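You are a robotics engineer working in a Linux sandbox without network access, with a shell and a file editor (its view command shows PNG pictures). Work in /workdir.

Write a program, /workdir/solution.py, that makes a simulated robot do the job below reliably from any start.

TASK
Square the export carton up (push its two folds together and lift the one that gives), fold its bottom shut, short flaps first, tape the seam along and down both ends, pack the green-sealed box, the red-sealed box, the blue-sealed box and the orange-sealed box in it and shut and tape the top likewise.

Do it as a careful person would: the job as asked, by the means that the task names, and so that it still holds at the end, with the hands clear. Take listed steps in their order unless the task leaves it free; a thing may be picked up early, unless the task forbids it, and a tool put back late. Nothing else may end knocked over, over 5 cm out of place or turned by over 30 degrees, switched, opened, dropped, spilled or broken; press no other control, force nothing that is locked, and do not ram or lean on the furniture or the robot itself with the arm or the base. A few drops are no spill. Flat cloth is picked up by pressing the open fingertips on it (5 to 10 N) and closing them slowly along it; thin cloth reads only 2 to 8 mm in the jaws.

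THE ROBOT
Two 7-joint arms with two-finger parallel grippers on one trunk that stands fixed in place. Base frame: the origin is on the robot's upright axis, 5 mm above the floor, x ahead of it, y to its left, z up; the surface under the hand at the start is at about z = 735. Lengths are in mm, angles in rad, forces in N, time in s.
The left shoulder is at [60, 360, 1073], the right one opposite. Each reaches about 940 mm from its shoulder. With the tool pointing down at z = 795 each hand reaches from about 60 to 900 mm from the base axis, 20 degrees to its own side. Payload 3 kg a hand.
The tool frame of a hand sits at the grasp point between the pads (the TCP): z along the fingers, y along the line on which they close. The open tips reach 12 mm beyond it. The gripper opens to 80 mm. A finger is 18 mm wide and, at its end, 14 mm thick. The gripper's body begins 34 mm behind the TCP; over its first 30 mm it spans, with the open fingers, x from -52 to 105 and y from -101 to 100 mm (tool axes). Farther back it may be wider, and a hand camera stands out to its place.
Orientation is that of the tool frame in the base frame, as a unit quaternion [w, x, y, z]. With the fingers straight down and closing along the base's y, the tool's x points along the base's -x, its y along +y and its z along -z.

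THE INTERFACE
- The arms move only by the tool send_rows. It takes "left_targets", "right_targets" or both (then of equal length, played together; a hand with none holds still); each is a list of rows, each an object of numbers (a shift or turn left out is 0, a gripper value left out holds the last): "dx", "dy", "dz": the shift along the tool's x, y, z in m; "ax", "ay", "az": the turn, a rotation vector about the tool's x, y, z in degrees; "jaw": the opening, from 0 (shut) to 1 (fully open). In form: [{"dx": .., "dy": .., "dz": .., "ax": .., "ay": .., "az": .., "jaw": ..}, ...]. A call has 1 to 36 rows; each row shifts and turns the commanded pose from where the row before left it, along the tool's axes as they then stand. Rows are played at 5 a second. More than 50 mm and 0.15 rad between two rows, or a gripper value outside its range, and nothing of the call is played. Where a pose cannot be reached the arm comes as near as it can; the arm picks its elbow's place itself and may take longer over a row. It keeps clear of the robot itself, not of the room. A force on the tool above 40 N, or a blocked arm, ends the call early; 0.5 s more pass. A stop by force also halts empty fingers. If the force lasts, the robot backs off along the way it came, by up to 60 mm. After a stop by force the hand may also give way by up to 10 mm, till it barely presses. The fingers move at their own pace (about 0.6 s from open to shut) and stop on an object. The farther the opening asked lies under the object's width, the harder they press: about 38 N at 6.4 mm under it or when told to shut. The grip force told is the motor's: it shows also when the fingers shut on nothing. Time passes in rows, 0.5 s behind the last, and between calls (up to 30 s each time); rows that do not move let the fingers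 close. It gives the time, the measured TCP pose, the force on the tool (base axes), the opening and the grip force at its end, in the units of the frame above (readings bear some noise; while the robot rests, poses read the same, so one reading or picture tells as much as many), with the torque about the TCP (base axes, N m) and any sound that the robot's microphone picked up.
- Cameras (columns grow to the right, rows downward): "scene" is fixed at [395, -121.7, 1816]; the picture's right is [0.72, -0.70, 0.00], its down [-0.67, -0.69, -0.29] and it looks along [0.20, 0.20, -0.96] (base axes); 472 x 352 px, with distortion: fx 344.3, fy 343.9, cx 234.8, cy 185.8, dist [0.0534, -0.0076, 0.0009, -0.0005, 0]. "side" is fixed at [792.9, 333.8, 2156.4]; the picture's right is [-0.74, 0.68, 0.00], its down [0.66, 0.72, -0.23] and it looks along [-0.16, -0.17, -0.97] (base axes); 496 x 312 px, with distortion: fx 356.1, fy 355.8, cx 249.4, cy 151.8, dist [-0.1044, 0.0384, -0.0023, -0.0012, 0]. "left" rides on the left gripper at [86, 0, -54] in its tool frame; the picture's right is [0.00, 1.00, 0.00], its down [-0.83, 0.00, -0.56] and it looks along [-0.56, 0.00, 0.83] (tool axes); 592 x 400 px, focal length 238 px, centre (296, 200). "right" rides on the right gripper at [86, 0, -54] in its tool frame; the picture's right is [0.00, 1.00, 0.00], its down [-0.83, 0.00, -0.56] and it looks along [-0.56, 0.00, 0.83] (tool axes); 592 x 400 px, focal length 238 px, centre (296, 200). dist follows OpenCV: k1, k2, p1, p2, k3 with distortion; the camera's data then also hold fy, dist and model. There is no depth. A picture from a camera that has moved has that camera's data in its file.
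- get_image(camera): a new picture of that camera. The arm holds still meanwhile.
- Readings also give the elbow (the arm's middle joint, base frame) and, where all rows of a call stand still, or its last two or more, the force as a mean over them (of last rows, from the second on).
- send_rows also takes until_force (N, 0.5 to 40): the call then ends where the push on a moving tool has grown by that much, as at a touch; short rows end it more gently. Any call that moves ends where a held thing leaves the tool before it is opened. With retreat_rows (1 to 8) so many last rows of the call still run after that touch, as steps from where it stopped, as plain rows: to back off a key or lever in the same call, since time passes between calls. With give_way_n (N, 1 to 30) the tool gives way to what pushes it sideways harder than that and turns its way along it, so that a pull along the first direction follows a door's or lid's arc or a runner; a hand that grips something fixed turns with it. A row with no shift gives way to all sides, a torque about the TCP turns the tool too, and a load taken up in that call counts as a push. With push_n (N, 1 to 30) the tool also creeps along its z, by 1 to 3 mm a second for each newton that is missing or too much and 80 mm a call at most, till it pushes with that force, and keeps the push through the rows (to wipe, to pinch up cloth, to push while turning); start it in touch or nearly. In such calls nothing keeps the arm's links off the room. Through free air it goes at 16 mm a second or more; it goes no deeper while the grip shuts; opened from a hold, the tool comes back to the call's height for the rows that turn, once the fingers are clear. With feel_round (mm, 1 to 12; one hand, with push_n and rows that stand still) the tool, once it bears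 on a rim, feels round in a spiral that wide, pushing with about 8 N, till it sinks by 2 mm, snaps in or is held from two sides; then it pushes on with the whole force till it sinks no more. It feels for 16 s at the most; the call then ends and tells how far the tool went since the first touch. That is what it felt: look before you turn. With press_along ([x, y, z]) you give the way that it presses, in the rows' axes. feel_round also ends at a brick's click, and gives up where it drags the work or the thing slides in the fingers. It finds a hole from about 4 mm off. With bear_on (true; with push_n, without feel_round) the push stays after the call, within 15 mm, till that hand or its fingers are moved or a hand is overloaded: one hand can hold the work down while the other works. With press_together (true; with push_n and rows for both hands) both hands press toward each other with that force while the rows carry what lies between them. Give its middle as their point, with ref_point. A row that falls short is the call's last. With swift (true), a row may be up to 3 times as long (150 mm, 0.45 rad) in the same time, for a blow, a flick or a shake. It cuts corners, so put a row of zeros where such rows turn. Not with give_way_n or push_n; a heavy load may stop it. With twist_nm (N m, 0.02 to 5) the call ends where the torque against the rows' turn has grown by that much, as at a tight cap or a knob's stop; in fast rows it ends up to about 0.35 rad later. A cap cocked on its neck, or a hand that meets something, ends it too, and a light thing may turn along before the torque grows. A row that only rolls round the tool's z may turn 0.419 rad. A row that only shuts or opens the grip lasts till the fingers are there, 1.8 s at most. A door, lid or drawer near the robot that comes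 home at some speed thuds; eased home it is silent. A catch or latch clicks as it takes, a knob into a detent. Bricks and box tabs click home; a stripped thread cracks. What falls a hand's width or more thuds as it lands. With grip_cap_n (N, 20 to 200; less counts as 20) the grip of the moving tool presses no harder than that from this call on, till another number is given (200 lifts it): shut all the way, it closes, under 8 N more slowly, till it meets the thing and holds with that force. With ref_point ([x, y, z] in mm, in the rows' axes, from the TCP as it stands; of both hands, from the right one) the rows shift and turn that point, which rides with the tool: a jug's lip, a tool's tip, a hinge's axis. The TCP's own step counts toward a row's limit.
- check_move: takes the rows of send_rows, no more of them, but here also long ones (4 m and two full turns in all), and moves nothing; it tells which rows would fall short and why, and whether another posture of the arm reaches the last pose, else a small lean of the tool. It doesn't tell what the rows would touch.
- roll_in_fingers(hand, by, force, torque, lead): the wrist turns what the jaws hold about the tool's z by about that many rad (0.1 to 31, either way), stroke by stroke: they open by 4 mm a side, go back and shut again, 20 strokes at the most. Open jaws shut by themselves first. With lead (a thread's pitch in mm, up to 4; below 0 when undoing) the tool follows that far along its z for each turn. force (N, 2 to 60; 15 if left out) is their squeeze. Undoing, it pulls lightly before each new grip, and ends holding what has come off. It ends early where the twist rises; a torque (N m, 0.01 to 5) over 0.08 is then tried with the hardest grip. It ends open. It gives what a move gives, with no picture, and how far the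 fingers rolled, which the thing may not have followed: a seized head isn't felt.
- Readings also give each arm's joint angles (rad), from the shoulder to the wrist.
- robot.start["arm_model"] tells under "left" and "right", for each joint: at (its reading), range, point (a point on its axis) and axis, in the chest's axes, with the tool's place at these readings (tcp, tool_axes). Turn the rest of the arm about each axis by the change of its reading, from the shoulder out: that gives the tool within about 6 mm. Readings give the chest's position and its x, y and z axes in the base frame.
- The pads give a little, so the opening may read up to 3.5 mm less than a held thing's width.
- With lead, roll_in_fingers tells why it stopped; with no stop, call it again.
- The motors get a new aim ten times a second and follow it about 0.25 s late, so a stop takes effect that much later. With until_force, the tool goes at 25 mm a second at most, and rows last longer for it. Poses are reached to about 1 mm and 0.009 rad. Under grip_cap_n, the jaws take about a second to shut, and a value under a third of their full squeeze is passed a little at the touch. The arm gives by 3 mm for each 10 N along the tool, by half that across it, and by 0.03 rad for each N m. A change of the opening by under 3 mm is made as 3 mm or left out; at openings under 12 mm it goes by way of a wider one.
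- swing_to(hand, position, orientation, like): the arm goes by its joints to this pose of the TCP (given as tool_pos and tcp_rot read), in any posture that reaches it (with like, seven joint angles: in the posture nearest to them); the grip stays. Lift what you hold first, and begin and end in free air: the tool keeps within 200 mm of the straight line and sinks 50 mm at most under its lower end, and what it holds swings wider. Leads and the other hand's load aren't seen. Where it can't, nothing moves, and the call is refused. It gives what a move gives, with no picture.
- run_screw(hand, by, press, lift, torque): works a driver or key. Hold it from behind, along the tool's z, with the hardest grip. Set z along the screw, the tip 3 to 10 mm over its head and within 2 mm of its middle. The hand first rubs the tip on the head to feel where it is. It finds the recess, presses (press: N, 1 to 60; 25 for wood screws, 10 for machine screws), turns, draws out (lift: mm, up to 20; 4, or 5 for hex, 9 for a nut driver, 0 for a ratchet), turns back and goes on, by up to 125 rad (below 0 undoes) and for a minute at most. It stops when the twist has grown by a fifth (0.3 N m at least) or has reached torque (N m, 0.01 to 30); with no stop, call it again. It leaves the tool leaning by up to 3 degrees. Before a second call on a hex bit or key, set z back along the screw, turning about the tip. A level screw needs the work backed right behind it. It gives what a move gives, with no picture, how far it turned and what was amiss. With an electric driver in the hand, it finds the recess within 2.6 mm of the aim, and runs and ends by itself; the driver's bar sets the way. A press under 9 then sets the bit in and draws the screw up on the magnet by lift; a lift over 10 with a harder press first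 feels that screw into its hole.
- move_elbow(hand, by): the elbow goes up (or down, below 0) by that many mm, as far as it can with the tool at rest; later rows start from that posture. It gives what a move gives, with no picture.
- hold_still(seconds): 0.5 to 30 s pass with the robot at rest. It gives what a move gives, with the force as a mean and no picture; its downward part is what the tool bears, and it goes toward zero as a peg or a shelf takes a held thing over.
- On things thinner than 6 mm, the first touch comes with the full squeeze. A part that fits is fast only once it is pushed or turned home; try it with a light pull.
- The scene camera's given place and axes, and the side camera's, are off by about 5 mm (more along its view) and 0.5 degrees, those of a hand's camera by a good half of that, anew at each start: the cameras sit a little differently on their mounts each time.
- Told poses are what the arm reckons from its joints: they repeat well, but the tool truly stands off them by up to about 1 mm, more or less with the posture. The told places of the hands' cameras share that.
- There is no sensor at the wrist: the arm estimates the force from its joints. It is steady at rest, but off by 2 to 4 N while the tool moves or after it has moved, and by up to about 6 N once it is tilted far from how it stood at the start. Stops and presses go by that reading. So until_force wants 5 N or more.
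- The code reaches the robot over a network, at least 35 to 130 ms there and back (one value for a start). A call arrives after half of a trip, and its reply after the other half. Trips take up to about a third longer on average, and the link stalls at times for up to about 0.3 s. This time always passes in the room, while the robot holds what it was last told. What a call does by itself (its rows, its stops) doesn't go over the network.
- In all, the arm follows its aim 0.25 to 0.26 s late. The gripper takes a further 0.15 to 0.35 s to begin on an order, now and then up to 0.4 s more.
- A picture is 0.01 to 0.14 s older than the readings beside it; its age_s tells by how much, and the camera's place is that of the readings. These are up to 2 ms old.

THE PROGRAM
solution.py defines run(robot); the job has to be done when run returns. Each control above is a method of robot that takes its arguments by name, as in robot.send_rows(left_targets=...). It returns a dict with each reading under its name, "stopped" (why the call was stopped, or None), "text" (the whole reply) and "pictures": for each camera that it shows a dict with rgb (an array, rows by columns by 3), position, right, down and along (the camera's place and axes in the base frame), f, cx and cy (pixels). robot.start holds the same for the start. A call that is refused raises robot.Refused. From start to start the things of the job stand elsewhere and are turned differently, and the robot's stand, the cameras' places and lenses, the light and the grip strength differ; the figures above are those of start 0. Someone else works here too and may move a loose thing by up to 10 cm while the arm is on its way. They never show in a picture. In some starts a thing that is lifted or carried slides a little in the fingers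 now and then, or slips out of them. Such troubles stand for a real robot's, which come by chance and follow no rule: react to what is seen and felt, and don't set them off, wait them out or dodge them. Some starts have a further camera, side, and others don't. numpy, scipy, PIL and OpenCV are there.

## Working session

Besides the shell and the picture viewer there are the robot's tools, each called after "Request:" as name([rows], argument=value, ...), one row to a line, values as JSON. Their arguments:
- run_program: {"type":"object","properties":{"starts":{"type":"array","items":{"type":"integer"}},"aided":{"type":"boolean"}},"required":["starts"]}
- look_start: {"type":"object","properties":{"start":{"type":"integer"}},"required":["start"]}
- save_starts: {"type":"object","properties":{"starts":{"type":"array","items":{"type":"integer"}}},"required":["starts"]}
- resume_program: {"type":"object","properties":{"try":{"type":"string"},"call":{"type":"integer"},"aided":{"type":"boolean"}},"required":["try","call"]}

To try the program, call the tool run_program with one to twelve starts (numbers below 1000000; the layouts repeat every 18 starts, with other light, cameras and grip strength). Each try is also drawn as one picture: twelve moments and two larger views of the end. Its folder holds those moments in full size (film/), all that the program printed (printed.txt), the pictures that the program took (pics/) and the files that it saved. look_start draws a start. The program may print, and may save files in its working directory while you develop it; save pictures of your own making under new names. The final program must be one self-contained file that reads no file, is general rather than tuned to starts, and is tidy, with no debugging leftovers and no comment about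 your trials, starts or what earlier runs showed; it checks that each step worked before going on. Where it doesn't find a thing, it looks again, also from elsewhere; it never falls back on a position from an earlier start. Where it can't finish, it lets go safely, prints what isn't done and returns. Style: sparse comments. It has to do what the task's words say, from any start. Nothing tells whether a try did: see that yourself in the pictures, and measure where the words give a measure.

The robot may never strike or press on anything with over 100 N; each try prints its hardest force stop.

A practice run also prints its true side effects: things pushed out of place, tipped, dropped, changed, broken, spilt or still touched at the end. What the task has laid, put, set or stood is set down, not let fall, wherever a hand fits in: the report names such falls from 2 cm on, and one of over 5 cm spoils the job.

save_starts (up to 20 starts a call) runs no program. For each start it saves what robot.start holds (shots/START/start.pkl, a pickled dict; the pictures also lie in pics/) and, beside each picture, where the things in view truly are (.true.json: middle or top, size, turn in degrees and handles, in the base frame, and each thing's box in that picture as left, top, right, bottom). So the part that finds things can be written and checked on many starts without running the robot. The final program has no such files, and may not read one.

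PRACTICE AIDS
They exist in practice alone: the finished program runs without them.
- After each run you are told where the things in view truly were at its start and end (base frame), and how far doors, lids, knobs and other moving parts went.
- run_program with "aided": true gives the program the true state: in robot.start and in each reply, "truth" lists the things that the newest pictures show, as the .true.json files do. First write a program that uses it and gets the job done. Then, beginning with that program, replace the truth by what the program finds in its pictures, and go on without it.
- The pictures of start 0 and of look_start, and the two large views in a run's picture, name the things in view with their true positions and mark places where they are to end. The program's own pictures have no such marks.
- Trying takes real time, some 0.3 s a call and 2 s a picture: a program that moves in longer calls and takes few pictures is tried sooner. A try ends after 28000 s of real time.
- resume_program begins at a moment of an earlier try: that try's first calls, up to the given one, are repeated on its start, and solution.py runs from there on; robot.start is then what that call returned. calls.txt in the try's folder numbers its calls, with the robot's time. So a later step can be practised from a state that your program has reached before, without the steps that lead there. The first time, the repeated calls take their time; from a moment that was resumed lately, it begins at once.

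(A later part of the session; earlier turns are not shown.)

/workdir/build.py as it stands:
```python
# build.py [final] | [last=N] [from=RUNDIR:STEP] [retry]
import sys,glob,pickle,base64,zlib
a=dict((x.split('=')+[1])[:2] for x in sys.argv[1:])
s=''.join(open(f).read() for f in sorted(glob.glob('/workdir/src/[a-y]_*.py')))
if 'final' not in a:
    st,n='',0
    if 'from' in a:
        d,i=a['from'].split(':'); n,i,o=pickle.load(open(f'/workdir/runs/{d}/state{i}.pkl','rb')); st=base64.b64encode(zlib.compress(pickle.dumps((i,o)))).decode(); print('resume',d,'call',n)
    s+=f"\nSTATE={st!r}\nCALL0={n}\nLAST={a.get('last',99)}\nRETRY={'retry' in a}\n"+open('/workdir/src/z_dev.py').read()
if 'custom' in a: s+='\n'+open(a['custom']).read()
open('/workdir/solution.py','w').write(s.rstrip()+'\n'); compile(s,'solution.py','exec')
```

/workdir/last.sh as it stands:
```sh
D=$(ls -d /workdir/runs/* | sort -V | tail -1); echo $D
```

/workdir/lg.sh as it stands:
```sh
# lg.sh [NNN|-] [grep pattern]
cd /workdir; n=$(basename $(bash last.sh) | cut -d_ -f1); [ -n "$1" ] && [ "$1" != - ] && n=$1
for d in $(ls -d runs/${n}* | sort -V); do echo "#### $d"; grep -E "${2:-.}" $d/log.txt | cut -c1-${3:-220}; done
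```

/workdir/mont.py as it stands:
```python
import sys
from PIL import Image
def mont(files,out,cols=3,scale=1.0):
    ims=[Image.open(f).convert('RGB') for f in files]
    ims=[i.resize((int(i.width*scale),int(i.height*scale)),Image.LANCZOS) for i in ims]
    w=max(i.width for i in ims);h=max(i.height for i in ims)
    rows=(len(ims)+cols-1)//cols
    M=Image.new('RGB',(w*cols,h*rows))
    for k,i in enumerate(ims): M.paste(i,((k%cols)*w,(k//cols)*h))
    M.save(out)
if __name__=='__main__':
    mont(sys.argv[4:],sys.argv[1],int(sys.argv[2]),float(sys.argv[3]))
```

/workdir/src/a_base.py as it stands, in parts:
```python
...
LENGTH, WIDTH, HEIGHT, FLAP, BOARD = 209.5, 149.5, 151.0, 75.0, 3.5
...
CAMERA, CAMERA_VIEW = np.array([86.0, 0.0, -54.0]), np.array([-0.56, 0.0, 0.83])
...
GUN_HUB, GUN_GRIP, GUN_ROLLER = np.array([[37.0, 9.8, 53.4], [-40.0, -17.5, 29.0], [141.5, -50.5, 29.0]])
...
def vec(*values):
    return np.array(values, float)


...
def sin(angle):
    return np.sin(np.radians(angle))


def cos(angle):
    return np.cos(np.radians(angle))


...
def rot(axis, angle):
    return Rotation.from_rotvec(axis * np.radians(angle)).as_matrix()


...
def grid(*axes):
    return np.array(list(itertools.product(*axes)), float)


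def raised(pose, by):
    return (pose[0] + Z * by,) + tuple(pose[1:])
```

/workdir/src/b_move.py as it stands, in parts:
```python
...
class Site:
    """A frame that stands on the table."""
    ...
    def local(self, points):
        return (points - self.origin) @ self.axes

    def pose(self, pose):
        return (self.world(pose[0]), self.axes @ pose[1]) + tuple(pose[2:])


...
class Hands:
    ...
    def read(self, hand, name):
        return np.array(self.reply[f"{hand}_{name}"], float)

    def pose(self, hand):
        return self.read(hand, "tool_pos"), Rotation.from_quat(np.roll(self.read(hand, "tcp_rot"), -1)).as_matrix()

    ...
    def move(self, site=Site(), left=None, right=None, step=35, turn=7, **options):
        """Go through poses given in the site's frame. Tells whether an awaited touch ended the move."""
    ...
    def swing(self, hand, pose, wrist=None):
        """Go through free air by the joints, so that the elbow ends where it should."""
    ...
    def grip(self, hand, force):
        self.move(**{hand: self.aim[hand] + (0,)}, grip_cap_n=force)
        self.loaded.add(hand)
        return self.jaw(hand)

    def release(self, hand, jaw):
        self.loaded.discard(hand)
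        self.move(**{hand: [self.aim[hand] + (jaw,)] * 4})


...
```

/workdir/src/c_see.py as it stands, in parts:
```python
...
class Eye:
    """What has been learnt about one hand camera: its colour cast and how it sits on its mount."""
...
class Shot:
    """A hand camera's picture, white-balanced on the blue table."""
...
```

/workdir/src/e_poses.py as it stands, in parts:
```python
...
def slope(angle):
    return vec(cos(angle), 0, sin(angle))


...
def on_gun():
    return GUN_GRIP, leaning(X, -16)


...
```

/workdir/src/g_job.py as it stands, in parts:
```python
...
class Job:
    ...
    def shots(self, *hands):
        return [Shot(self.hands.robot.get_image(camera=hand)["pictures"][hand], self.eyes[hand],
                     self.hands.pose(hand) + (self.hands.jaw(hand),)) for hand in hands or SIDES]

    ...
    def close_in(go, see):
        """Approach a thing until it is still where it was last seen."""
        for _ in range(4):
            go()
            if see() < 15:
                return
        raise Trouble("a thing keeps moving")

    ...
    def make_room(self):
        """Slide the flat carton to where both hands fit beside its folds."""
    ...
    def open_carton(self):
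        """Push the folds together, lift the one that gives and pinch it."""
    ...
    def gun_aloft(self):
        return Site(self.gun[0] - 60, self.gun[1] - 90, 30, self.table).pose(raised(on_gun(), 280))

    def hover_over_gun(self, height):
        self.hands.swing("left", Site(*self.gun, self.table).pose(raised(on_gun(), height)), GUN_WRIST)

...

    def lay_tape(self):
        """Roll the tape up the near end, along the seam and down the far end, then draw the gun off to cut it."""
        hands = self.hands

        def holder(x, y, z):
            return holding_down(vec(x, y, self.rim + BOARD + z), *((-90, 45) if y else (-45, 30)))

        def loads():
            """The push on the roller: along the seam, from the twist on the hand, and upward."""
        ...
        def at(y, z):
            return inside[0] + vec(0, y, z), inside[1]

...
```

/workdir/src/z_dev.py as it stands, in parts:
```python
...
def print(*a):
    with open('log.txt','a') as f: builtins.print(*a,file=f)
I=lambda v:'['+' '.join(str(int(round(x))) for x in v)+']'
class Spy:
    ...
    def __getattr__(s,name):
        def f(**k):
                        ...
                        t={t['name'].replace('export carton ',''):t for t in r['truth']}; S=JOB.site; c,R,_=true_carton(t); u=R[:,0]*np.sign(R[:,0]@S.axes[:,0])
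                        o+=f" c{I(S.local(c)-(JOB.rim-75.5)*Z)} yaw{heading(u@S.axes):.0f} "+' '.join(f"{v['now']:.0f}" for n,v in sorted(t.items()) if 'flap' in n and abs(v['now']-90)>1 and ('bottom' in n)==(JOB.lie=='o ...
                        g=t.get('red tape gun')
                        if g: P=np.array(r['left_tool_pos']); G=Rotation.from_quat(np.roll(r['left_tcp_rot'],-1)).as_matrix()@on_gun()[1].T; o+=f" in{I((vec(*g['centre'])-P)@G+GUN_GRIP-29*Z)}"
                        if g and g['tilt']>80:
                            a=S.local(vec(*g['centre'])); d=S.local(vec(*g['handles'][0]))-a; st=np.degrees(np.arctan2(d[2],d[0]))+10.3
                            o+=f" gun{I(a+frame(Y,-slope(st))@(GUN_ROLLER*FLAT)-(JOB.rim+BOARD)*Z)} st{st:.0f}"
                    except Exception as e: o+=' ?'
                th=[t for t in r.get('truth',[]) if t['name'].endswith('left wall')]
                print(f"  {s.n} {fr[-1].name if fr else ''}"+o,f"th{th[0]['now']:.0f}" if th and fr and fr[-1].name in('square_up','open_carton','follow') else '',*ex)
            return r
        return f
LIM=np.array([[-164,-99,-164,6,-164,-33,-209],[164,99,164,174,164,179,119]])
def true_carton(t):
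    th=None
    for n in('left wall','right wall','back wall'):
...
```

View /workdir/v/a.png

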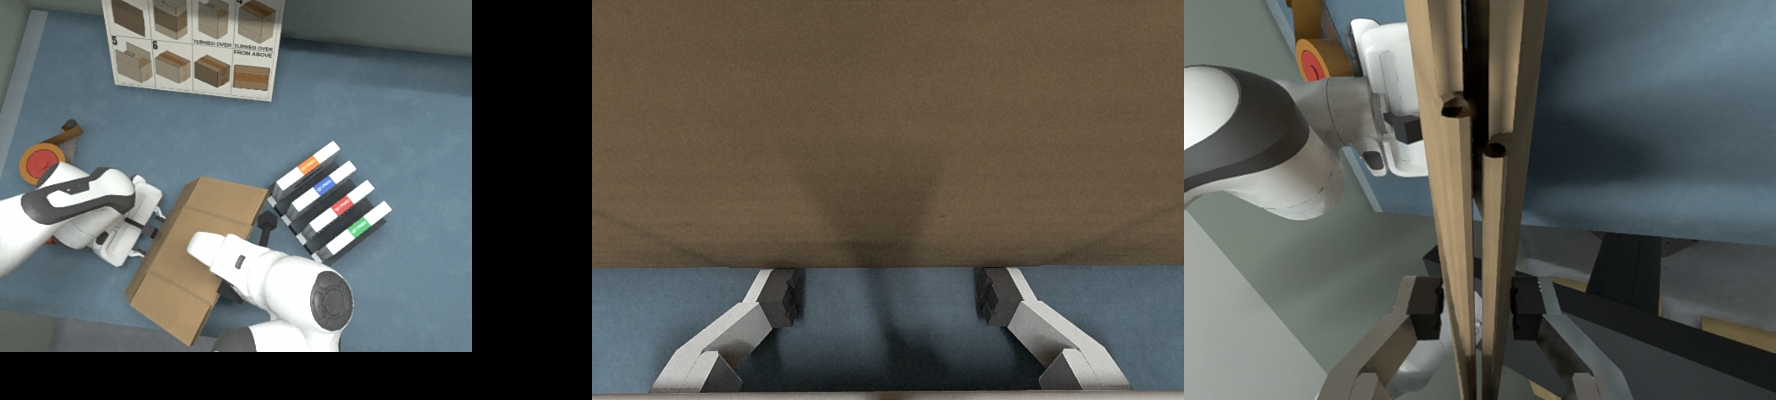

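```bash
cd /workdir && grep -E "^  (53[2-9]|54[0-7]) " runs/069_start3/log.txt | sed 's/ lay_tape//; s/WALL\[[^]]*\]//' | cut -c1-140;  echo; grep -E "^  (16[7-9]|18[0-9]|19[0-9]|20[0-9]|210) " runs/069_start4/log.txt | sed 's/ lay_tape//; s/WALL\[[^]]*\]//; s/ Q\[[^]]*\]//' | cut -c1-200 | awk 'NR<4 || NR>16'; grep -E "^(209|21[0-3]) " runs/069_start4/q.txt | cut -c1-100; grep "see_carton" runs/069_start4/log.txt | sed -n '20,26p' | cut -c1-150
```

```text
  532 take_gun l F[0 0 0] w50.0 
  533 take_gun l F[0 0 1] w22.1 
  534 take_gun l F[0 0 -4] w21.6 c[-1 -1 1] yaw-1 48 49 88 88 in[-12 -1 -44] 
  535 tape swing l F[1 0 -4] w21.6 T0.21 c[-1 -1 1] yaw-1 48 49 88 88 in[-18 -1 -49] 
  536 l F[3 1 -4] w21.6 T0.05 c[-1 -1 1] yaw-1 48 49 88 88 in[-3 0 -32] gun[-133 93 25] st91 
  538 r F[-1 -1 0] w80.0 c[-1 -1 1] yaw-1 48 49 88 88 in[-2 0 -31] gun[-134 94 25] st90 
  539 r F[-1 1 12] w79.4 c[-1 -1 1] yaw-1  in[-2 0 -31] gun[-136 94 25] st90 
  540 l F[4 0 -2] w21.6 T0.01 c[-1 -1 1] yaw-1  in[-3 0 -29] gun[-129 -29 -65] st97 
  541 l F[0 1 -2] w21.6 T0.26 c[-1 -1 1] yaw-1  in[-2 1 -29] gun[-122 -29 -68] st97 
  542 l F[-1 1 -2] w21.8 T0.27 c[-1 -1 1] yaw-1  in[-3 3 -27] gun[-123 -28 -68] st96 
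  543 l F[-1 0 -5] w22.3 T0.44 c[-1 -1 1] yaw-1  in[-2 4 -25] gun[-124 -26 -41] st94 
  544 l F[-1 -1 -4] w22.5 T0.50 c[-1 -1 1] yaw-1  in[-3 4 -26] gun[-122 -26 -9] st94 
  545 l F[2 0 -4] w21.6 T-0.19 c[-1 -1 1] yaw-1  in[-2 0 -29] gun[-96 -29 15] st97 
  546 l F[2 0 -4] w21.6 T-0.11 c[-1 -1 1] yaw-1  in[-2 1 -29] gun[-104 -29 13] st95 
  547 l F[2 0 0] w21.6 T-0.24 c[-1 -1 1] yaw-1  in[-1 1 -30] gun[-102 -30 10] st94 

  167 take_gun l F[0 1 1] w49.9 
  168 take_gun l F[-1 2 2] w22.0 
  169 take_gun l F[1 0 -2] w22.0 c[0 0 2] yaw0 50 50 88 88 in[-1 -1 -8] 
  193 l F[-2 -1 3] w22.0 T0.41 c[0 -7 1] yaw0 50 in[-1 1 -5] gun[52 -4 11] st53 
  194 l F[-2 1 3] w22.0 T0.61 c[0 -7 1] yaw0 50 in[-2 0 -4] gun[75 -4 11] st47 
  195 l F[-2 0 3] w22.1 T0.68 c[0 -7 1] yaw0 50 in[-2 1 -4] gun[96 -4 11] st40 
  196 l F[2 -1 4] w22.2 T0.24 c[0 -7 1] yaw0 50 in[-2 1 -4] gun[108 -3 9] st41 
  197 l F[-1 0 3] w22.1 T0.52 c[0 -7 1] yaw0 50 in[-1 0 -4] gun[109 -4 8] st41 
  198 l F[0 -1 0] w21.9 T0.04 c[0 -7 1] yaw0 50 in[-1 0 -4] gun[116 -4 5] st42 
  199 l F[3 -3 5] w22.0 T0.09 c[0 -7 1] yaw0 50 in[-1 0 -5] gun[116 -4 4] st42 
  200 l F[0 0 -3] w22.1 T-0.33 c[0 -7 1] yaw0 50 in[-1 0 -4] gun[121 -3 -3] st43  heard: rip
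  201 l F[-1 -1 -3] w22.1 T-0.30 c[0 -7 1] yaw0 50 in[-1 0 -5] gun[120 -4 -3] st42 
  202 l F[-2 0 -3] w22.1 T-0.24 c[0 -7 1] yaw0 50 in[-2 0 -5] gun[120 -4 -6] st41 
  203 l F[1 -2 -3] w22.2 T-0.67 c[0 -7 1] yaw0 50 in[-1 0 -5] gun[121 -5 -12] st42 
  204 l F[1 -2 -2] w22.2 T-0.59 c[0 -7 1] yaw0 50 in[-1 -1 -5] gun[121 -4 -29] st43 
  205 l F[1 -1 -3] w22.4 T-0.56 c[0 -6 2] yaw0 50 in[0 0 -4] gun[120 -4 -50] st43 
  206 l F[2 -2 -4] w22.4 T-0.44 c[-2 -5 2] yaw0 50 in[-1 -1 -4] gun[118 -3 -75] st43 
  207 l F[-1 1 -4] w22.4 T-0.17 c[-2 -5 2] yaw0 50 in[0 -1 -5] gun[165 -3 -68] st51 
  208 l F[-2 -1 -4] w22.1 T0.11 r F[-1 0 1] w79.8 c[-36 -10 2] yaw7 50 53 87 87 in[-1 0 -4] gun[0 122 23] st90  heard: snap
  209 l F[-1 -1 -3] w22.0 T0.02 c[-36 -10 2] yaw7 50 53 87 87 in[0 0 -5] gun[-133 121 22] st90 
209 send_rows lay_tape 474.0 [9 -25 -16 143 53 106 -127][1 393 1392][356 220 1175] [26 -34 10 145 13
211 send_rows lay_tape 476.5 [9 -25 -17 143 53 106 -127][1 393 1393][356 220 1175] [38 -1 -1 124 36 
212 send_rows lay_tape 479.4 [9 -25 -17 143 53 106 -127][1 393 1392][355 220 1175] [37 6 0 128 42 47
213 send_rows lay_tape 481.9 [12 -45 -8 165 65 90 -125][-100 407 1354][277 147 1134] [37 5 0 128 41 
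* see_carton p51 m0.55 [473.1  43.6 -46.7  89.7   0. ] [90 90 90 90 2 2 1 1] err [-0.3  0.1 -3.3] th90 z152.1 bb52 fb52 lb87 rb87
```

```bash
cd /workdir && cat > dev/c1.py <<'E'
def custom(job):
    h=job.hands
    def G(t):
        g=[x for x in h.reply['truth'] if 'gun' in x['name']]
        return f"{t}:"+(f"{g[0]['tilt']:.0f}/{g[0]['centre'][2]-h.pose('left')[0][2]:.0f}" if g else '-')
    for i in range(12):
        o=[]
        try:
            if i==0: job.close_in(job.over_gun, job.see_gun)
            job.close_in(lambda: job.hover_over_gun(100), job.see_gun)
            rest = Site(*job.gun, job.table)
            h.move(rest, left=raised(on_gun(), 55) + (50,), step=10); h.move(rest, left=on_gun(), step=10)
            h.grip('left',200); o.append(h.read('left','grip_force'))
            if i<2: job.shots('left')
            for z in(10,40,100): h.move(rest, left=raised(on_gun(), z), step=10); o.append(G(z))
            job.shots('left'); o.append(f'p{h.robot.pics}')
            h.swing('left',job.gun_aloft()); o.append(G('aloft')); o.append(h.read('left','torque')*10)
            job.hover_over_gun(100); o.append(G('hov'))
            h.move(rest, left=raised(on_gun(),1), step=8); o.append(G('down'))
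        except Trouble as e: o.append(str(e)[:70])
        h.release('left',50); h.move(left=raised(h.aim['left'],100)); print('#',i,*o)
E
python3 build.py from=069_start4:9 custom=dev/c1.py
```

```text
resume 069_start4 call 155
```

Request:
resume_program(try="069_start4", call=155, aided=true)

```text
start 4: the program ran to its end; ended at 632 s after 173 calls; force stops 0; side effects: none; picture: runs/071_start4/film.png
truly, at the start (base frame, mm): green-sealed box middle [700.0, -343.0, 810.0], turned 34.0 degrees; export carton inside top [524.0, 155.0, 821.0], turned -155.0 degrees; red-sealed box middle [670.0, -293.0, 810.0], turned 34.0 degrees; blue-sealed box middle [636.0, -246.0, 810.0], turned 34.0 degrees; orange-sealed box middle [606.0, -197.0, 810.0], turned 34.0 degrees; ribbed foam stand middle [652.0, -270.0, 760.0], turned 34.0 degrees; export carton left wall middle [581.0, 104.0, 751.0], turned to 2.0 degrees (shut 90.0, open 0.0); export carton left bottom flap middle [534.0, 204.0, 751.0], turned to 0.0 degrees (shut 90.0, open 0.0); export carton back top flap middle [465.0, -75.0, 754.0], turned to 0.0 degrees (shut 90.0, open 0.0); export carton front bottom flap middle [505.0, 195.0, 745.0], turned to 0.0 degrees (shut 90.0, open 0.0); export carton right top flap middle [436.0, -84.0, 747.0], turned to -0.0 degrees (shut 90.0, open 0.0); export carton left top flap middle [627.0, 4.0, 751.0], turned to 0.0 degrees (shut 90.0, open 0.0); export carton front top flap middle [601.0, -12.0, 745.0], turned to 0.0 degrees (shut 90.0, open 0.0); export carton back wall middle [417.0, 29.0, 754.0], turned to 178.0 degrees (shut 90.0, open 0.0); export carton back bottom flap middle [369.0, 132.0, 754.0], turned to 0.0 degrees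 (shut 90.0, open 0.0)
truly, at the end (base frame, mm): export carton middle [410.0, -36.0, 894.0], turned -27.0 degrees; green-sealed box middle [700.0, -343.0, 810.0], turned 34.0 degrees; export carton inside top [444.0, 32.0, 964.0], turned -27.0 degrees; red-sealed box middle [670.0, -293.0, 810.0], turned 34.0 degrees; blue-sealed box middle [636.0, -246.0, 810.0], turned 34.0 degrees; orange-sealed box middle [606.0, -197.0, 810.0], turned 34.0 degrees; red tape gun middle [659.0, 416.0, 772.0], turned 17.0 degrees; export carton front bottom flap middle [423.0, -10.0, 994.0], turned to 50.3 degrees (shut 90.0, open 0.0); export carton left bottom flap middle [384.0, 62.0, 967.0], turned to 88.0 degrees (shut 90.0, open 0.0); export carton right bottom flap middle [508.0, 1.0, 967.0], turned to 88.0 degrees (shut 90.0, open 0.0); export carton back bottom flap middle [469.0, 73.0, 994.0], turned to 50.4 degrees (shut 90.0, open 0.0); export carton left wall middle [351.0, 80.0, 894.0], turned to 88.6 degrees (shut 90.0, open 0.0); export carton right wall middle [541.0, -17.0, 894.0], turned to 88.6 degrees (shut 90.0, open 0.0); export carton back wall middle [482.0, 99.0, 894.0], turned to 91.4 degrees (shut 90.0, open 0.0); export carton back top flap middle [482.0, 98.0, 781.0], turned to 1.6 degrees (shut 90.0, open 0.0); export carton front top flap middle [410.0, -36.0, 781.0], turned to 1.2 degrees (shut 90.0, open 0.0)
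truly, parts that move: export carton left wall turns from 90 (shut) to 0 (open) degrees: 2 at the start, 2 to 135 on the way, 88.6 at the end; export carton left bottom flap turns from 90 (shut) to 0 (open) degrees: 0 at the start, 0 to 141.1 on the way, 88 at the end; export carton back top flap turns from 90 (shut) to 0 (open) degrees: 0 at the start, 0 to 1.6 on the way, 1.6 at the end; export carton front bottom flap turns from 90 (shut) to 0 (open) degrees: 0 at the start, -91.6 to 87.9 on the way, 50.3 at the end; export carton right top flap turns from 90 (shut) to 0 (open) degrees: -0 at the start, -0 to -0 on the way, -0 at the end; export carton left top flap turns from 90 (shut) to 0 (open) degrees: 0 at the start, 0 to 1.4 on the way, 1.4 at the end; export carton front top flap turns from 90 (shut) to 0 (open) degrees: 0 at the start, 0 to 1.3 on the way, 1.2 at the end; export carton back wall turns from 90 (shut) to 0 (open) degrees: 178 at the start, 45 to 178 on the way, 91.4 at the end
```

```bash
cd /workdir && bash lg.sh - '^#|Error|stop|Trace|thud' 170;  bash lg.sh - 'see_gun' | head -5
```

```text
#### runs/071_start4
# 0 23.3 10:0/1 40:1/1 100:1/-0 p4 aloft:10/-7 [-2.7  1.9 -0.1] hov:10/-6 down:0/0
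# 1 22.7 10:1/0 40:0/0 100:1/0 p7 aloft:2/-0 [-1.9  2.5 -0.7] hov:11/-8 down:0/-0
# 2 22.7 10:1/1 40:1/0 100:1/0 p9 aloft:2/0 [-1.9 -0.8  1.2] hov:11/-6 down:1/-0
# 3 23.4 10:1/0 40:1/0 100:1/-1 p11 aloft:1/-0 [-3.4  2.   0.4] hov:2/-0 down:1/0
# 4 22.8 10:1/0 40:0/0 100:1/-0 p13 aloft:2/-1 [-2.7  3.1  0.5] hov:3/-2 down:1/-1
# 5 23.4 10:1/0 40:1/0 100:1/-0 p15 aloft:11/-8 [-2.4  0.2 -0.3] hov:11/-7 down:0/-1
# 6 23.0 10:0/0 40:0/0 100:1/0 p17 aloft:1/-1 [-2.5  3.5 -0.1] hov:2/-1 down:1/-0
# 7 22.9 10:1/-1 40:0/0 100:1/-0 p19 aloft:1/-0 [-2.1  3.1 -0.8] hov:2/-1 down:1/-1
# 8 22.3 10:3/-1 40:3/-2 100:3/-2 p21 aloft:4/-2 [-1.6  1.7 -0.8] hov:5/-3 down:1/-1
# 9 23.1 10:0/1 40:0/0 100:1/-0 p23 aloft:1/-1 [-1.5  3.3  0.4] hov:2/-1 down:1/-0
# 10 23.2 10:3/-2 40:3/-2 100:11/-8 p25 aloft:11/-8 [-1.1  3.3  1.2] hov:11/-7 down:0/-1
# 11 22.9 10:0/0 40:0/1 100:1/-0 p27 aloft:10/-8 [-1.8  2.1  0. ] hov:11/-7 down:0/-1
#### runs/071_start4
* see_gun p1 m0.66 [659.6 406.4  14.8] err [-0.3  0.5 -0.2] z29.8
* see_gun p2 m0.61 [659.8 407.8  14.9] err [ 0.2  1.8 -0.1] z29.8
* see_gun p5 m0.62 [660.  407.9  14.6] err [-0.7  1.2 -0.4] z29.8
* see_gun p8 m0.57 [660.6 409.3  14.8] err [-0.1  1.3 -0.2] z29.8
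```

```bash
cd /workdir && D=runs/071_start4; F=($(ls $D/pics/*.png)); echo ${#F[@]}; python3 mont.py v/a.png 2 1 ${F[1]} ${F[2]} ${F[3]} ${F[24]}
```

```text
28
```

View /workdir/v/a.png

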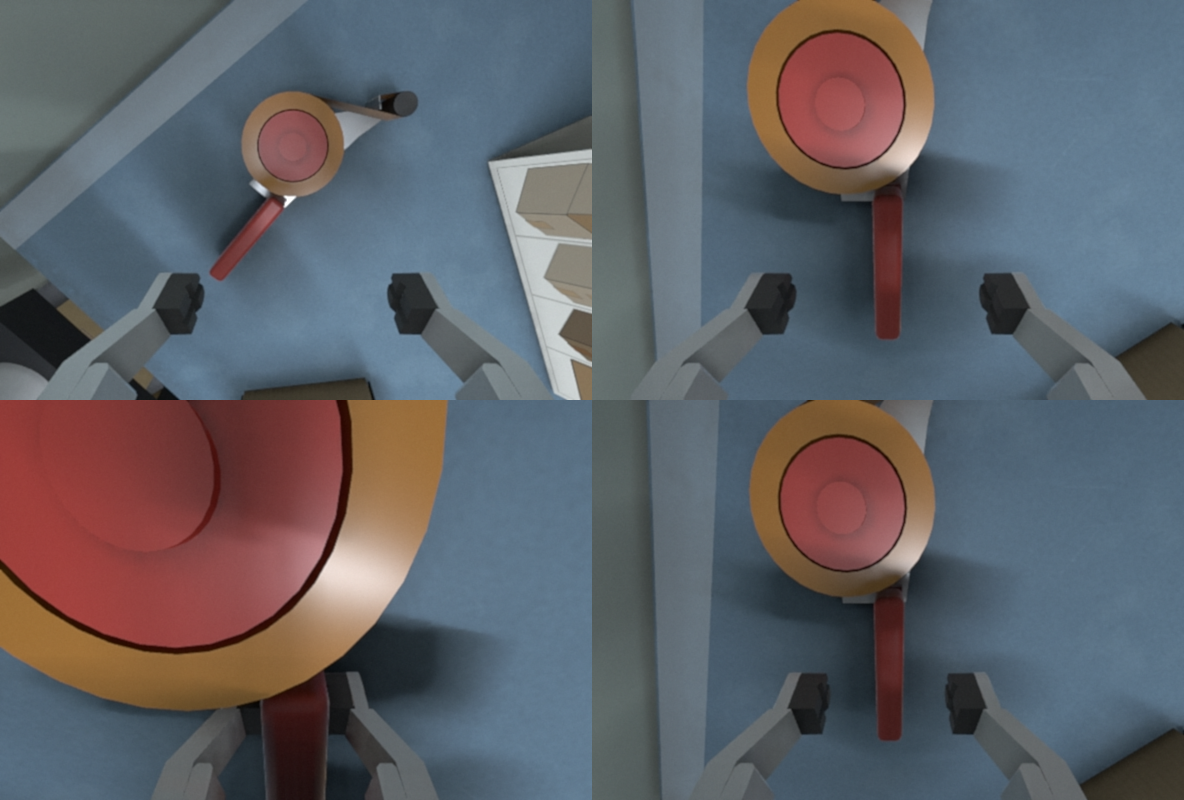

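```bash
cd /workdir && cat > dev/lib.py <<'E'
import sys,glob,json,pickle,time,os
for f in sorted(glob.glob('/workdir/src/[a-g]_*.py')): exec(open(f).read())
np.set_printoptions(precision=1,suppress=True,linewidth=220)
def load(f,eye=None,jaw=80):
    d=json.load(open(f[:-4]+'.json')); d=d.get('camera',d) if isinstance(d.get('camera'),dict) else d
    d['rgb']=cv2.imread(f)[...,::-1]
    A=np.c_[d['right'],d['down'],d['along']]; T=np.c_[Y,vec(-.829,0,-.559),vec(-.559,0,.829)]; R=A@T.T
    return Shot(d,eye or Eye(),(vec(*d['position'])-R@CAMERA,R,jaw)),(vec(*d['position'])-R@CAMERA,R)
def sheet(ims,cols,out='/workdir/v/a.png'):
    h=max(i.shape[0] for i in ims); w=max(i.shape[1] for i in ims); o=np.zeros((h*-(-len(ims)//cols),w*cols,3),np.uint8)
    for k,i in enumerate(ims): o[k//cols*h:k//cols*h+i.shape[0],k%cols*w:k%cols*w+i.shape[1]]=i
    cv2.imwrite(out,o[...,::-1])
E
cat $(ls runs/071_start4/pics/*.json | sed -n 4p); cat >> src/d_find.py <<'E'
def slid_gun(points, droop, slide):
    """Where points of the gun are once it has drooped about the grip and slid along its handle."""
    return GUN_GRIP + (points - GUN_GRIP + slide * X) @ rot(Y, droop).T


def find_gun_slide(shot, place):
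    """Droop, slide and match (0 to 1) of the held gun's hub; place maps the unslid gun to the room."""
    rings = GUN_HUB + np.array([[radius * vec(cos(a), sin(a), 0) for a in range(140, 280, 8)]
                                for radius in (31, 34, 35.5, 38.5, 40, 43)])
    slides = grid(np.arange(-6, 50, 0.7), np.arange(-20, 21))
    red = shot.at(np.float32(shot.green < -0.08), place(np.array([slid_gun(rings, *slide) for slide in slides])))
    score = (red[:, :3] - red[:, 3:]).mean(axis=(1, 2))
    return *slides[score > score.max() - 0.02].mean(axis=0), score.max()


E
cat > dev/g4.py <<'E'
exec(open('/workdir/dev/lib.py').read())
F=sorted(glob.glob('/workdir/runs/071_start4/pics/*.png')); eye=Eye(); load(F[1],eye)
for n in(3,4,6,7,9,11,13,21,23,25,27):
    s,(P,R)=load(F[n],eye,22); G=R@on_gun()[1].T; t=time.time()
    print(n,np.round(find_gun_slide(s,lambda p:P+(p-GUN_GRIP)@G.T),2).tolist(),round(time.time()-t,2))
E
python3 dev/g4.py
```

```text
{"position": [691.2, 398.5, 845.7], "right": [0.2595, -0.9658, 0.0], "down": [-0.9166, -0.2462, 0.3148], "along": [-0.304, -0.0818, -0.9492], "f": 237.6, "cx": 296.0, "cy": 200.0, "age_s": 0.034}3 [-2.18, -0.05, 1.0] 0.08
4 [-1.51, -0.05, 1.0] 0.07
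6 [-2.27, 0.33, 1.0] 0.07
7 [-0.81, -0.05, 1.0] 0.07
9 [-1.19, -1.62, 1.0] 0.07
11 [-1.48, -1.05, 1.0] 0.07
13 [-1.24, -0.16, 1.0] 0.07
21 [0.92, -0.81, 1.0] 0.07
23 [-1.13, -1.58, 1.0] 0.07
25 [9.11, -0.78, 1.0] 0.07
27 [-1.95, -0.21, 1.0] 0.07
```

```bash
cd /workdir && python3 - <<'E'
p='/workdir/src/z_dev.py'; s=open(p).read()
s=s.replace("""                th=[t for t in r.get('truth',[]) if t['name'].endswith('left wall')]
""","""                th=[t for t in r.get('truth',[]) if t['name'].endswith('left wall')]
                if fr and fr[-1].name=='open_carton' and r.get('truth'):
                    try:
                        c,R,a=true_carton({t['name'].replace('export carton ',''):t for t in r['truth']}); S=JOB.site; d=R@(LENGTH*X+WIDTH*slope(a))/2
                        o+=f" near{I(S.local(c-d))} far{I(S.local(c+d))} L{I(S.local(vec(*r['left_tool_pos']))[::2])} R{I(S.local(vec(*r['right_tool_pos']))[::2])}"
                    except Exception: pass
""")
open(p,'w').write(s)
E
cat > dev/c1.py <<'E'
def custom(job):
    job.make_room()
    old=job.move
    def mv(**k):
        r=old(**k)
        if job.hands.robot.n>=70: job.shots('right')
        return r
    job.move=mv
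    job.open_carton()
E
python3 build.py from=069_start3:4 custom=dev/c1.py; sed -n '/== 4/,/FAILED/p' runs/069_start7/log.txt | grep -v "overview\|swing l" | cut -c1-150 | head -24;  grep -E "^(8[6-9]|9[0-7]) " runs/069_start7/q.txt | cut -c1-170
```

```text
resume 069_start3 call 42
== 4 square the carton up call 50 t 70.4 [450.  40. -28.]
* see_carton p16 m0.99 [ 556.7  108.  -194.3    2.2    0. ] [0 0 0 0 0 0 0 0] err [-0.5  0.4  0.1] th2 z5.9 
  57 press_on_carton l F[0 0 -2] w0.0 
* see_carton p18 m0.94 [ 555.9  107.7 -194.2    2.1    0. ] [0 0 0 0 0 0 0 0] err [0.2 0.9 0.2] th2 z5.9 
  60 press_on_carton l F[0 0 -2] w0.0 
  61 feel_down l F[1 0 -2] w0.0  stopped in row 14 (left hand): touch
  62 make_room l F[4 -1 6] w0.0 
* see_carton p20 m0.97 [ 419.2   78.2 -194.     2.     0. ] [0 0 0 0 0 0 0 0] err [-0.3  0.5  0.1] th2 z6.1 
  69 press_on_carton swing r F[1 0 0] w80.2 
  71 press_on_carton l F[-1 0 -3] w0.0 r F[0 0 -1] w0.0 
* see_carton p22 m0.91 [ 418.9   77.8 -194.1    2.6    0. ] [0 0 0 0 0 0 0 0] err [-0.1  1.  -0.1] th2 z5.9 
  74 press_on_carton l F[-1 -2 -2] w0.0 r F[0 0 -1] w0.0 
  75 feel_down l F[-1 1 1] w0.0  stopped in row 15 (left hand): touch
  76 feel_down r F[-1 -1 0] w0.0  stopped in row 15 (right hand): touch
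  77 make_room l F[2 2 6] w0.0 r F[-6 -2 8] w0.0 
* see_carton p24 m0.26 [ 522.7   81.3 -227.7    1.9    0. ] [0 0 0 0 0 0 0 0] err [ 25.4  29.  -89.3] th2 z5.9 
Trying to square the carton up: the carton does not look as it should (match 0.26)
* see_carton p26 m0.35 [ 522.8   81.  -227.5    1.6    0. ] [0 0 0 0 0 0 0 0] err [ 25.2  29.  -89.1] th2 z5.9 
  89 swing_to REFUSED ['press_on_carton', 'close_in'] it found no way there; nothing moved
  90 press_on_carton l F[0 -1 -2] w79.4 
  91 press_on_carton l F[1 -1 -2] w0.0 
* see_carton p28 m0.35 [ 522.3   81.  -227.4    1.9    0. ] [0 0 0 0 0 0 0 0] err [ 25.5  29.3 -89. ] th2 z5.9 
  94 press_on_carton l F[0 -1 -2] w0.0 
  95 feel_down l F[0 0 0] w0.0  stopped in row 14 (left hand): touch
86 send_rows overview 134.5 [1 -21 0 132 0 84 1][22 361 1397][445 350 1118] [34 -4 1 115 8 81 34][108 -325 1394][445 -50 1119]
90 send_rows press_on_carton 139.9 [-28 16 60 127 -19 46 15][205 356 1365][522 81 948] [34 -4 1 115 8 81 34][108 -325 1394][445 -50 1119]
91 send_rows press_on_carton 141.3 [-25 18 57 128 -23 45 17][218 359 1359][522 82 930] [34 -4 1 115 8 81 34][108 -325 1394][445 -50 1119]
94 send_rows press_on_carton 143.8 [-11 36 39 126 -43 33 30][302 354 1293][522 82 795] [34 -4 1 115 8 81 34][108 -325 1394][445 -50 1119]
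95 send_rows feel_down 147.2 [-8 38 36 125 -45 31 32][312 348 1280][522 81 773] [34 -4 1 115 8 81 34][108 -325 1394][445 -50 1119]
96 send_rows make_room 153.1 [3 26 35 146 -54 19 56][257 304 1328][343 51 773] [34 -4 1 115 8 81 34][108 -325 1394][445 -50 1119]
97 send_rows overview 156.5 [-67 44 123 141 -38 71 48][197 507 1330][340 53 1062] [34 -4 1 115 8 81 34][108 -325 1394][445 -50 1119]
```

Request:
resume_program(try="069_start3", call=42, aided=true)

```text
start 3: the program ran to its end; ended at 114 s after 35 calls; force stops 0; side effects: ship back is still touched; picture: runs/072_start3/film.png
truly, at the start (base frame, mm): green-sealed box middle [678.0, -236.0, 815.0], turned -39.0 degrees; export carton inside top [626.0, 270.0, 827.0], turned -102.0 degrees; red-sealed box middle [716.0, -192.0, 815.0], turned -39.0 degrees; blue-sealed box middle [751.0, -146.0, 815.0], turned -39.0 degrees; orange-sealed box middle [789.0, -102.0, 815.0], turned -39.0 degrees; export carton front bottom flap middle [583.0, 279.0, 750.0], turned to 0.0 degrees (shut 90.0, open 0.0); export carton left bottom flap middle [593.0, 308.0, 757.0], turned to 0.0 degrees (shut 90.0, open 0.0); export carton back bottom flap middle [551.0, 133.0, 759.0], turned to 0.0 degrees (shut 90.0, open 0.0); export carton right bottom flap middle [548.0, 103.0, 753.0], turned to -0.0 degrees (shut 90.0, open 0.0); export carton left wall middle [700.0, 285.0, 757.0], turned to 2.0 degrees (shut 90.0, open 0.0); export carton back wall middle [662.0, 109.0, 759.0], turned to 178.0 degrees (shut 90.0, open 0.0); export carton right wall middle [656.0, 79.0, 753.0], turned to 2.0 degrees (shut 90.0, open 0.0); ribbed foam stand middle [732.0, -169.0, 765.0], turned -39.0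 degrees; red tape gun middle [629.0, 495.0, 777.0], turned 15.0 degrees
truly, at the end (base frame, mm): green-sealed box middle [678.0, -236.0, 815.0], turned -39.0 degrees; export carton inside top [489.0, 241.0, 838.0], turned -101.0 degrees; red-sealed box middle [716.0, -192.0, 815.0], turned -39.0 degrees; blue-sealed box middle [751.0, -146.0, 815.0], turned -39.0 degrees; orange-sealed box middle [789.0, -102.0, 815.0], turned -39.0 degrees; export carton back wall middle [531.0, 91.0, 791.0], turned to 163.8 degrees (shut 90.0, open 0.0); export carton left wall middle [565.0, 266.0, 791.0], turned to 16.2 degrees (shut 90.0, open 0.0); export carton back top flap middle [643.0, 69.0, 791.0], turned to -0.0 degrees (shut 90.0, open 0.0); export carton back bottom flap middle [419.0, 112.0, 791.0], turned to 0.0 degrees (shut 90.0, open 0.0); export carton left top flap middle [673.0, 246.0, 791.0], turned to 0.0 degrees (shut 90.0, open 0.0); export carton left bottom flap middle [457.0, 287.0, 791.0], turned to 0.0 degrees (shut 90.0, open 0.0); export carton front top flap middle [671.0, 215.0, 762.0], turned to 0.1 degrees (shut 90.0, open 0.0); export carton front bottom flap middle [447.0, 258.0, 762.0], turned to 0.1 degrees (shut 90.0, open 0.0); red tape gun middle [629.0, 495.0, 777.0], turned 15.0 degrees; ribbed foam stand middle [732.0, -169.0, 765.0], turned -39.0 degrees
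truly, parts that move: export carton front bottom flap turns from 90 (shut) to 0 (open) degrees: 0 at the start, 0 to 0.1 on the way, 0.1 at the end; export carton left bottom flap turns from 90 (shut) to 0 (open) degrees: 0 at the start, 0 to 0 on the way, 0 at the end; export carton back bottom flap turns from 90 (shut) to 0 (open) degrees: 0 at the start, 0 to 0 on the way, 0 at the end; export carton right bottom flap turns from 90 (shut) to 0 (open) degrees: -0 at the start, -0 to -0 on the way, -0 at the end; export carton left wall turns from 90 (shut) to 0 (open) degrees: 2 at the start, 2 to 63 on the way, 16.2 at the end; export carton back wall turns from 90 (shut) to 0 (open) degrees: 178 at the start, 117 to 178 on the way, 163.8 at the end; export carton right wall turns from 90 (shut) to 0 (open) degrees: 2 at the start, 2 to 2 on the way, 2 at the end; export carton back top flap turns from 90 (shut) to 0 (open) degrees: 0 at the start, 0 to 0 on the way, -0 at the end
```

```bash
cd /workdir && bash lg.sh - 'open_carton|Troub' 170 | grep -v swing; D=$(bash last.sh); python3 mont.py v/a.png 4 0.7 $(ls $D/pics/*.png | tail -4)
```

```text
#### runs/072_start3
  63 open_carton l F[1 -1 0] w80.0 r F[0 -1 1] w60.1 near[-179 0 4] far[180 -1 9] L[-102 234] R[153 238] th2
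  66 open_carton l F[1 0 1] w80.0 r F[0 -1 1] w60.1 near[-179 1 4] far[180 0 9] L[-195 38] R[157 44] th2
  67 open_carton l F[1 0 0] w80.0 r F[0 0 -1] w60.1 near[-179 1 4] far[180 0 9] L[-193 14] R[156 27] th2
  68 open_carton l F[6 35 0] w80.0 r F[-7 -34 1] w65.9 near[-178 0 4] far[181 3 9] L[-188 14] R[150 26] th2
  69 open_carton l F[3 9 -2] w80.0 r F[-3 -8 5] w60.9 near[-104 0 14] far[179 2 134] L[-119 17] R[151 152] th63
  70 open_carton l F[0 -1 1] w80.0 r F[0 0 0] w59.8 near[-158 1 22] far[196 -1 37] L[-192 14] R[160 61] th18
  72 open_carton r F[1 -2 2] w55.6 near[-158 -1 63] far[192 0 4] L[-192 14] R[154 39] th16
  74 open_carton l F[2 6 2] w80.0 near[-157 -1 64] far[193 0 4] L[-173 15] R[154 39] th17
  76 open_carton l F[1 0 0] w80.0 r F[0 0 -2] w50.0 near[-158 -1 28] far[197 -1 28] L[-167 14] R[155 62] th16
    job.open_carton()
  File "solution.py", line 1006, in open_carton
    raise Trouble(otherwise)
<run_path>.Trouble: the fold slipped off the finger
```

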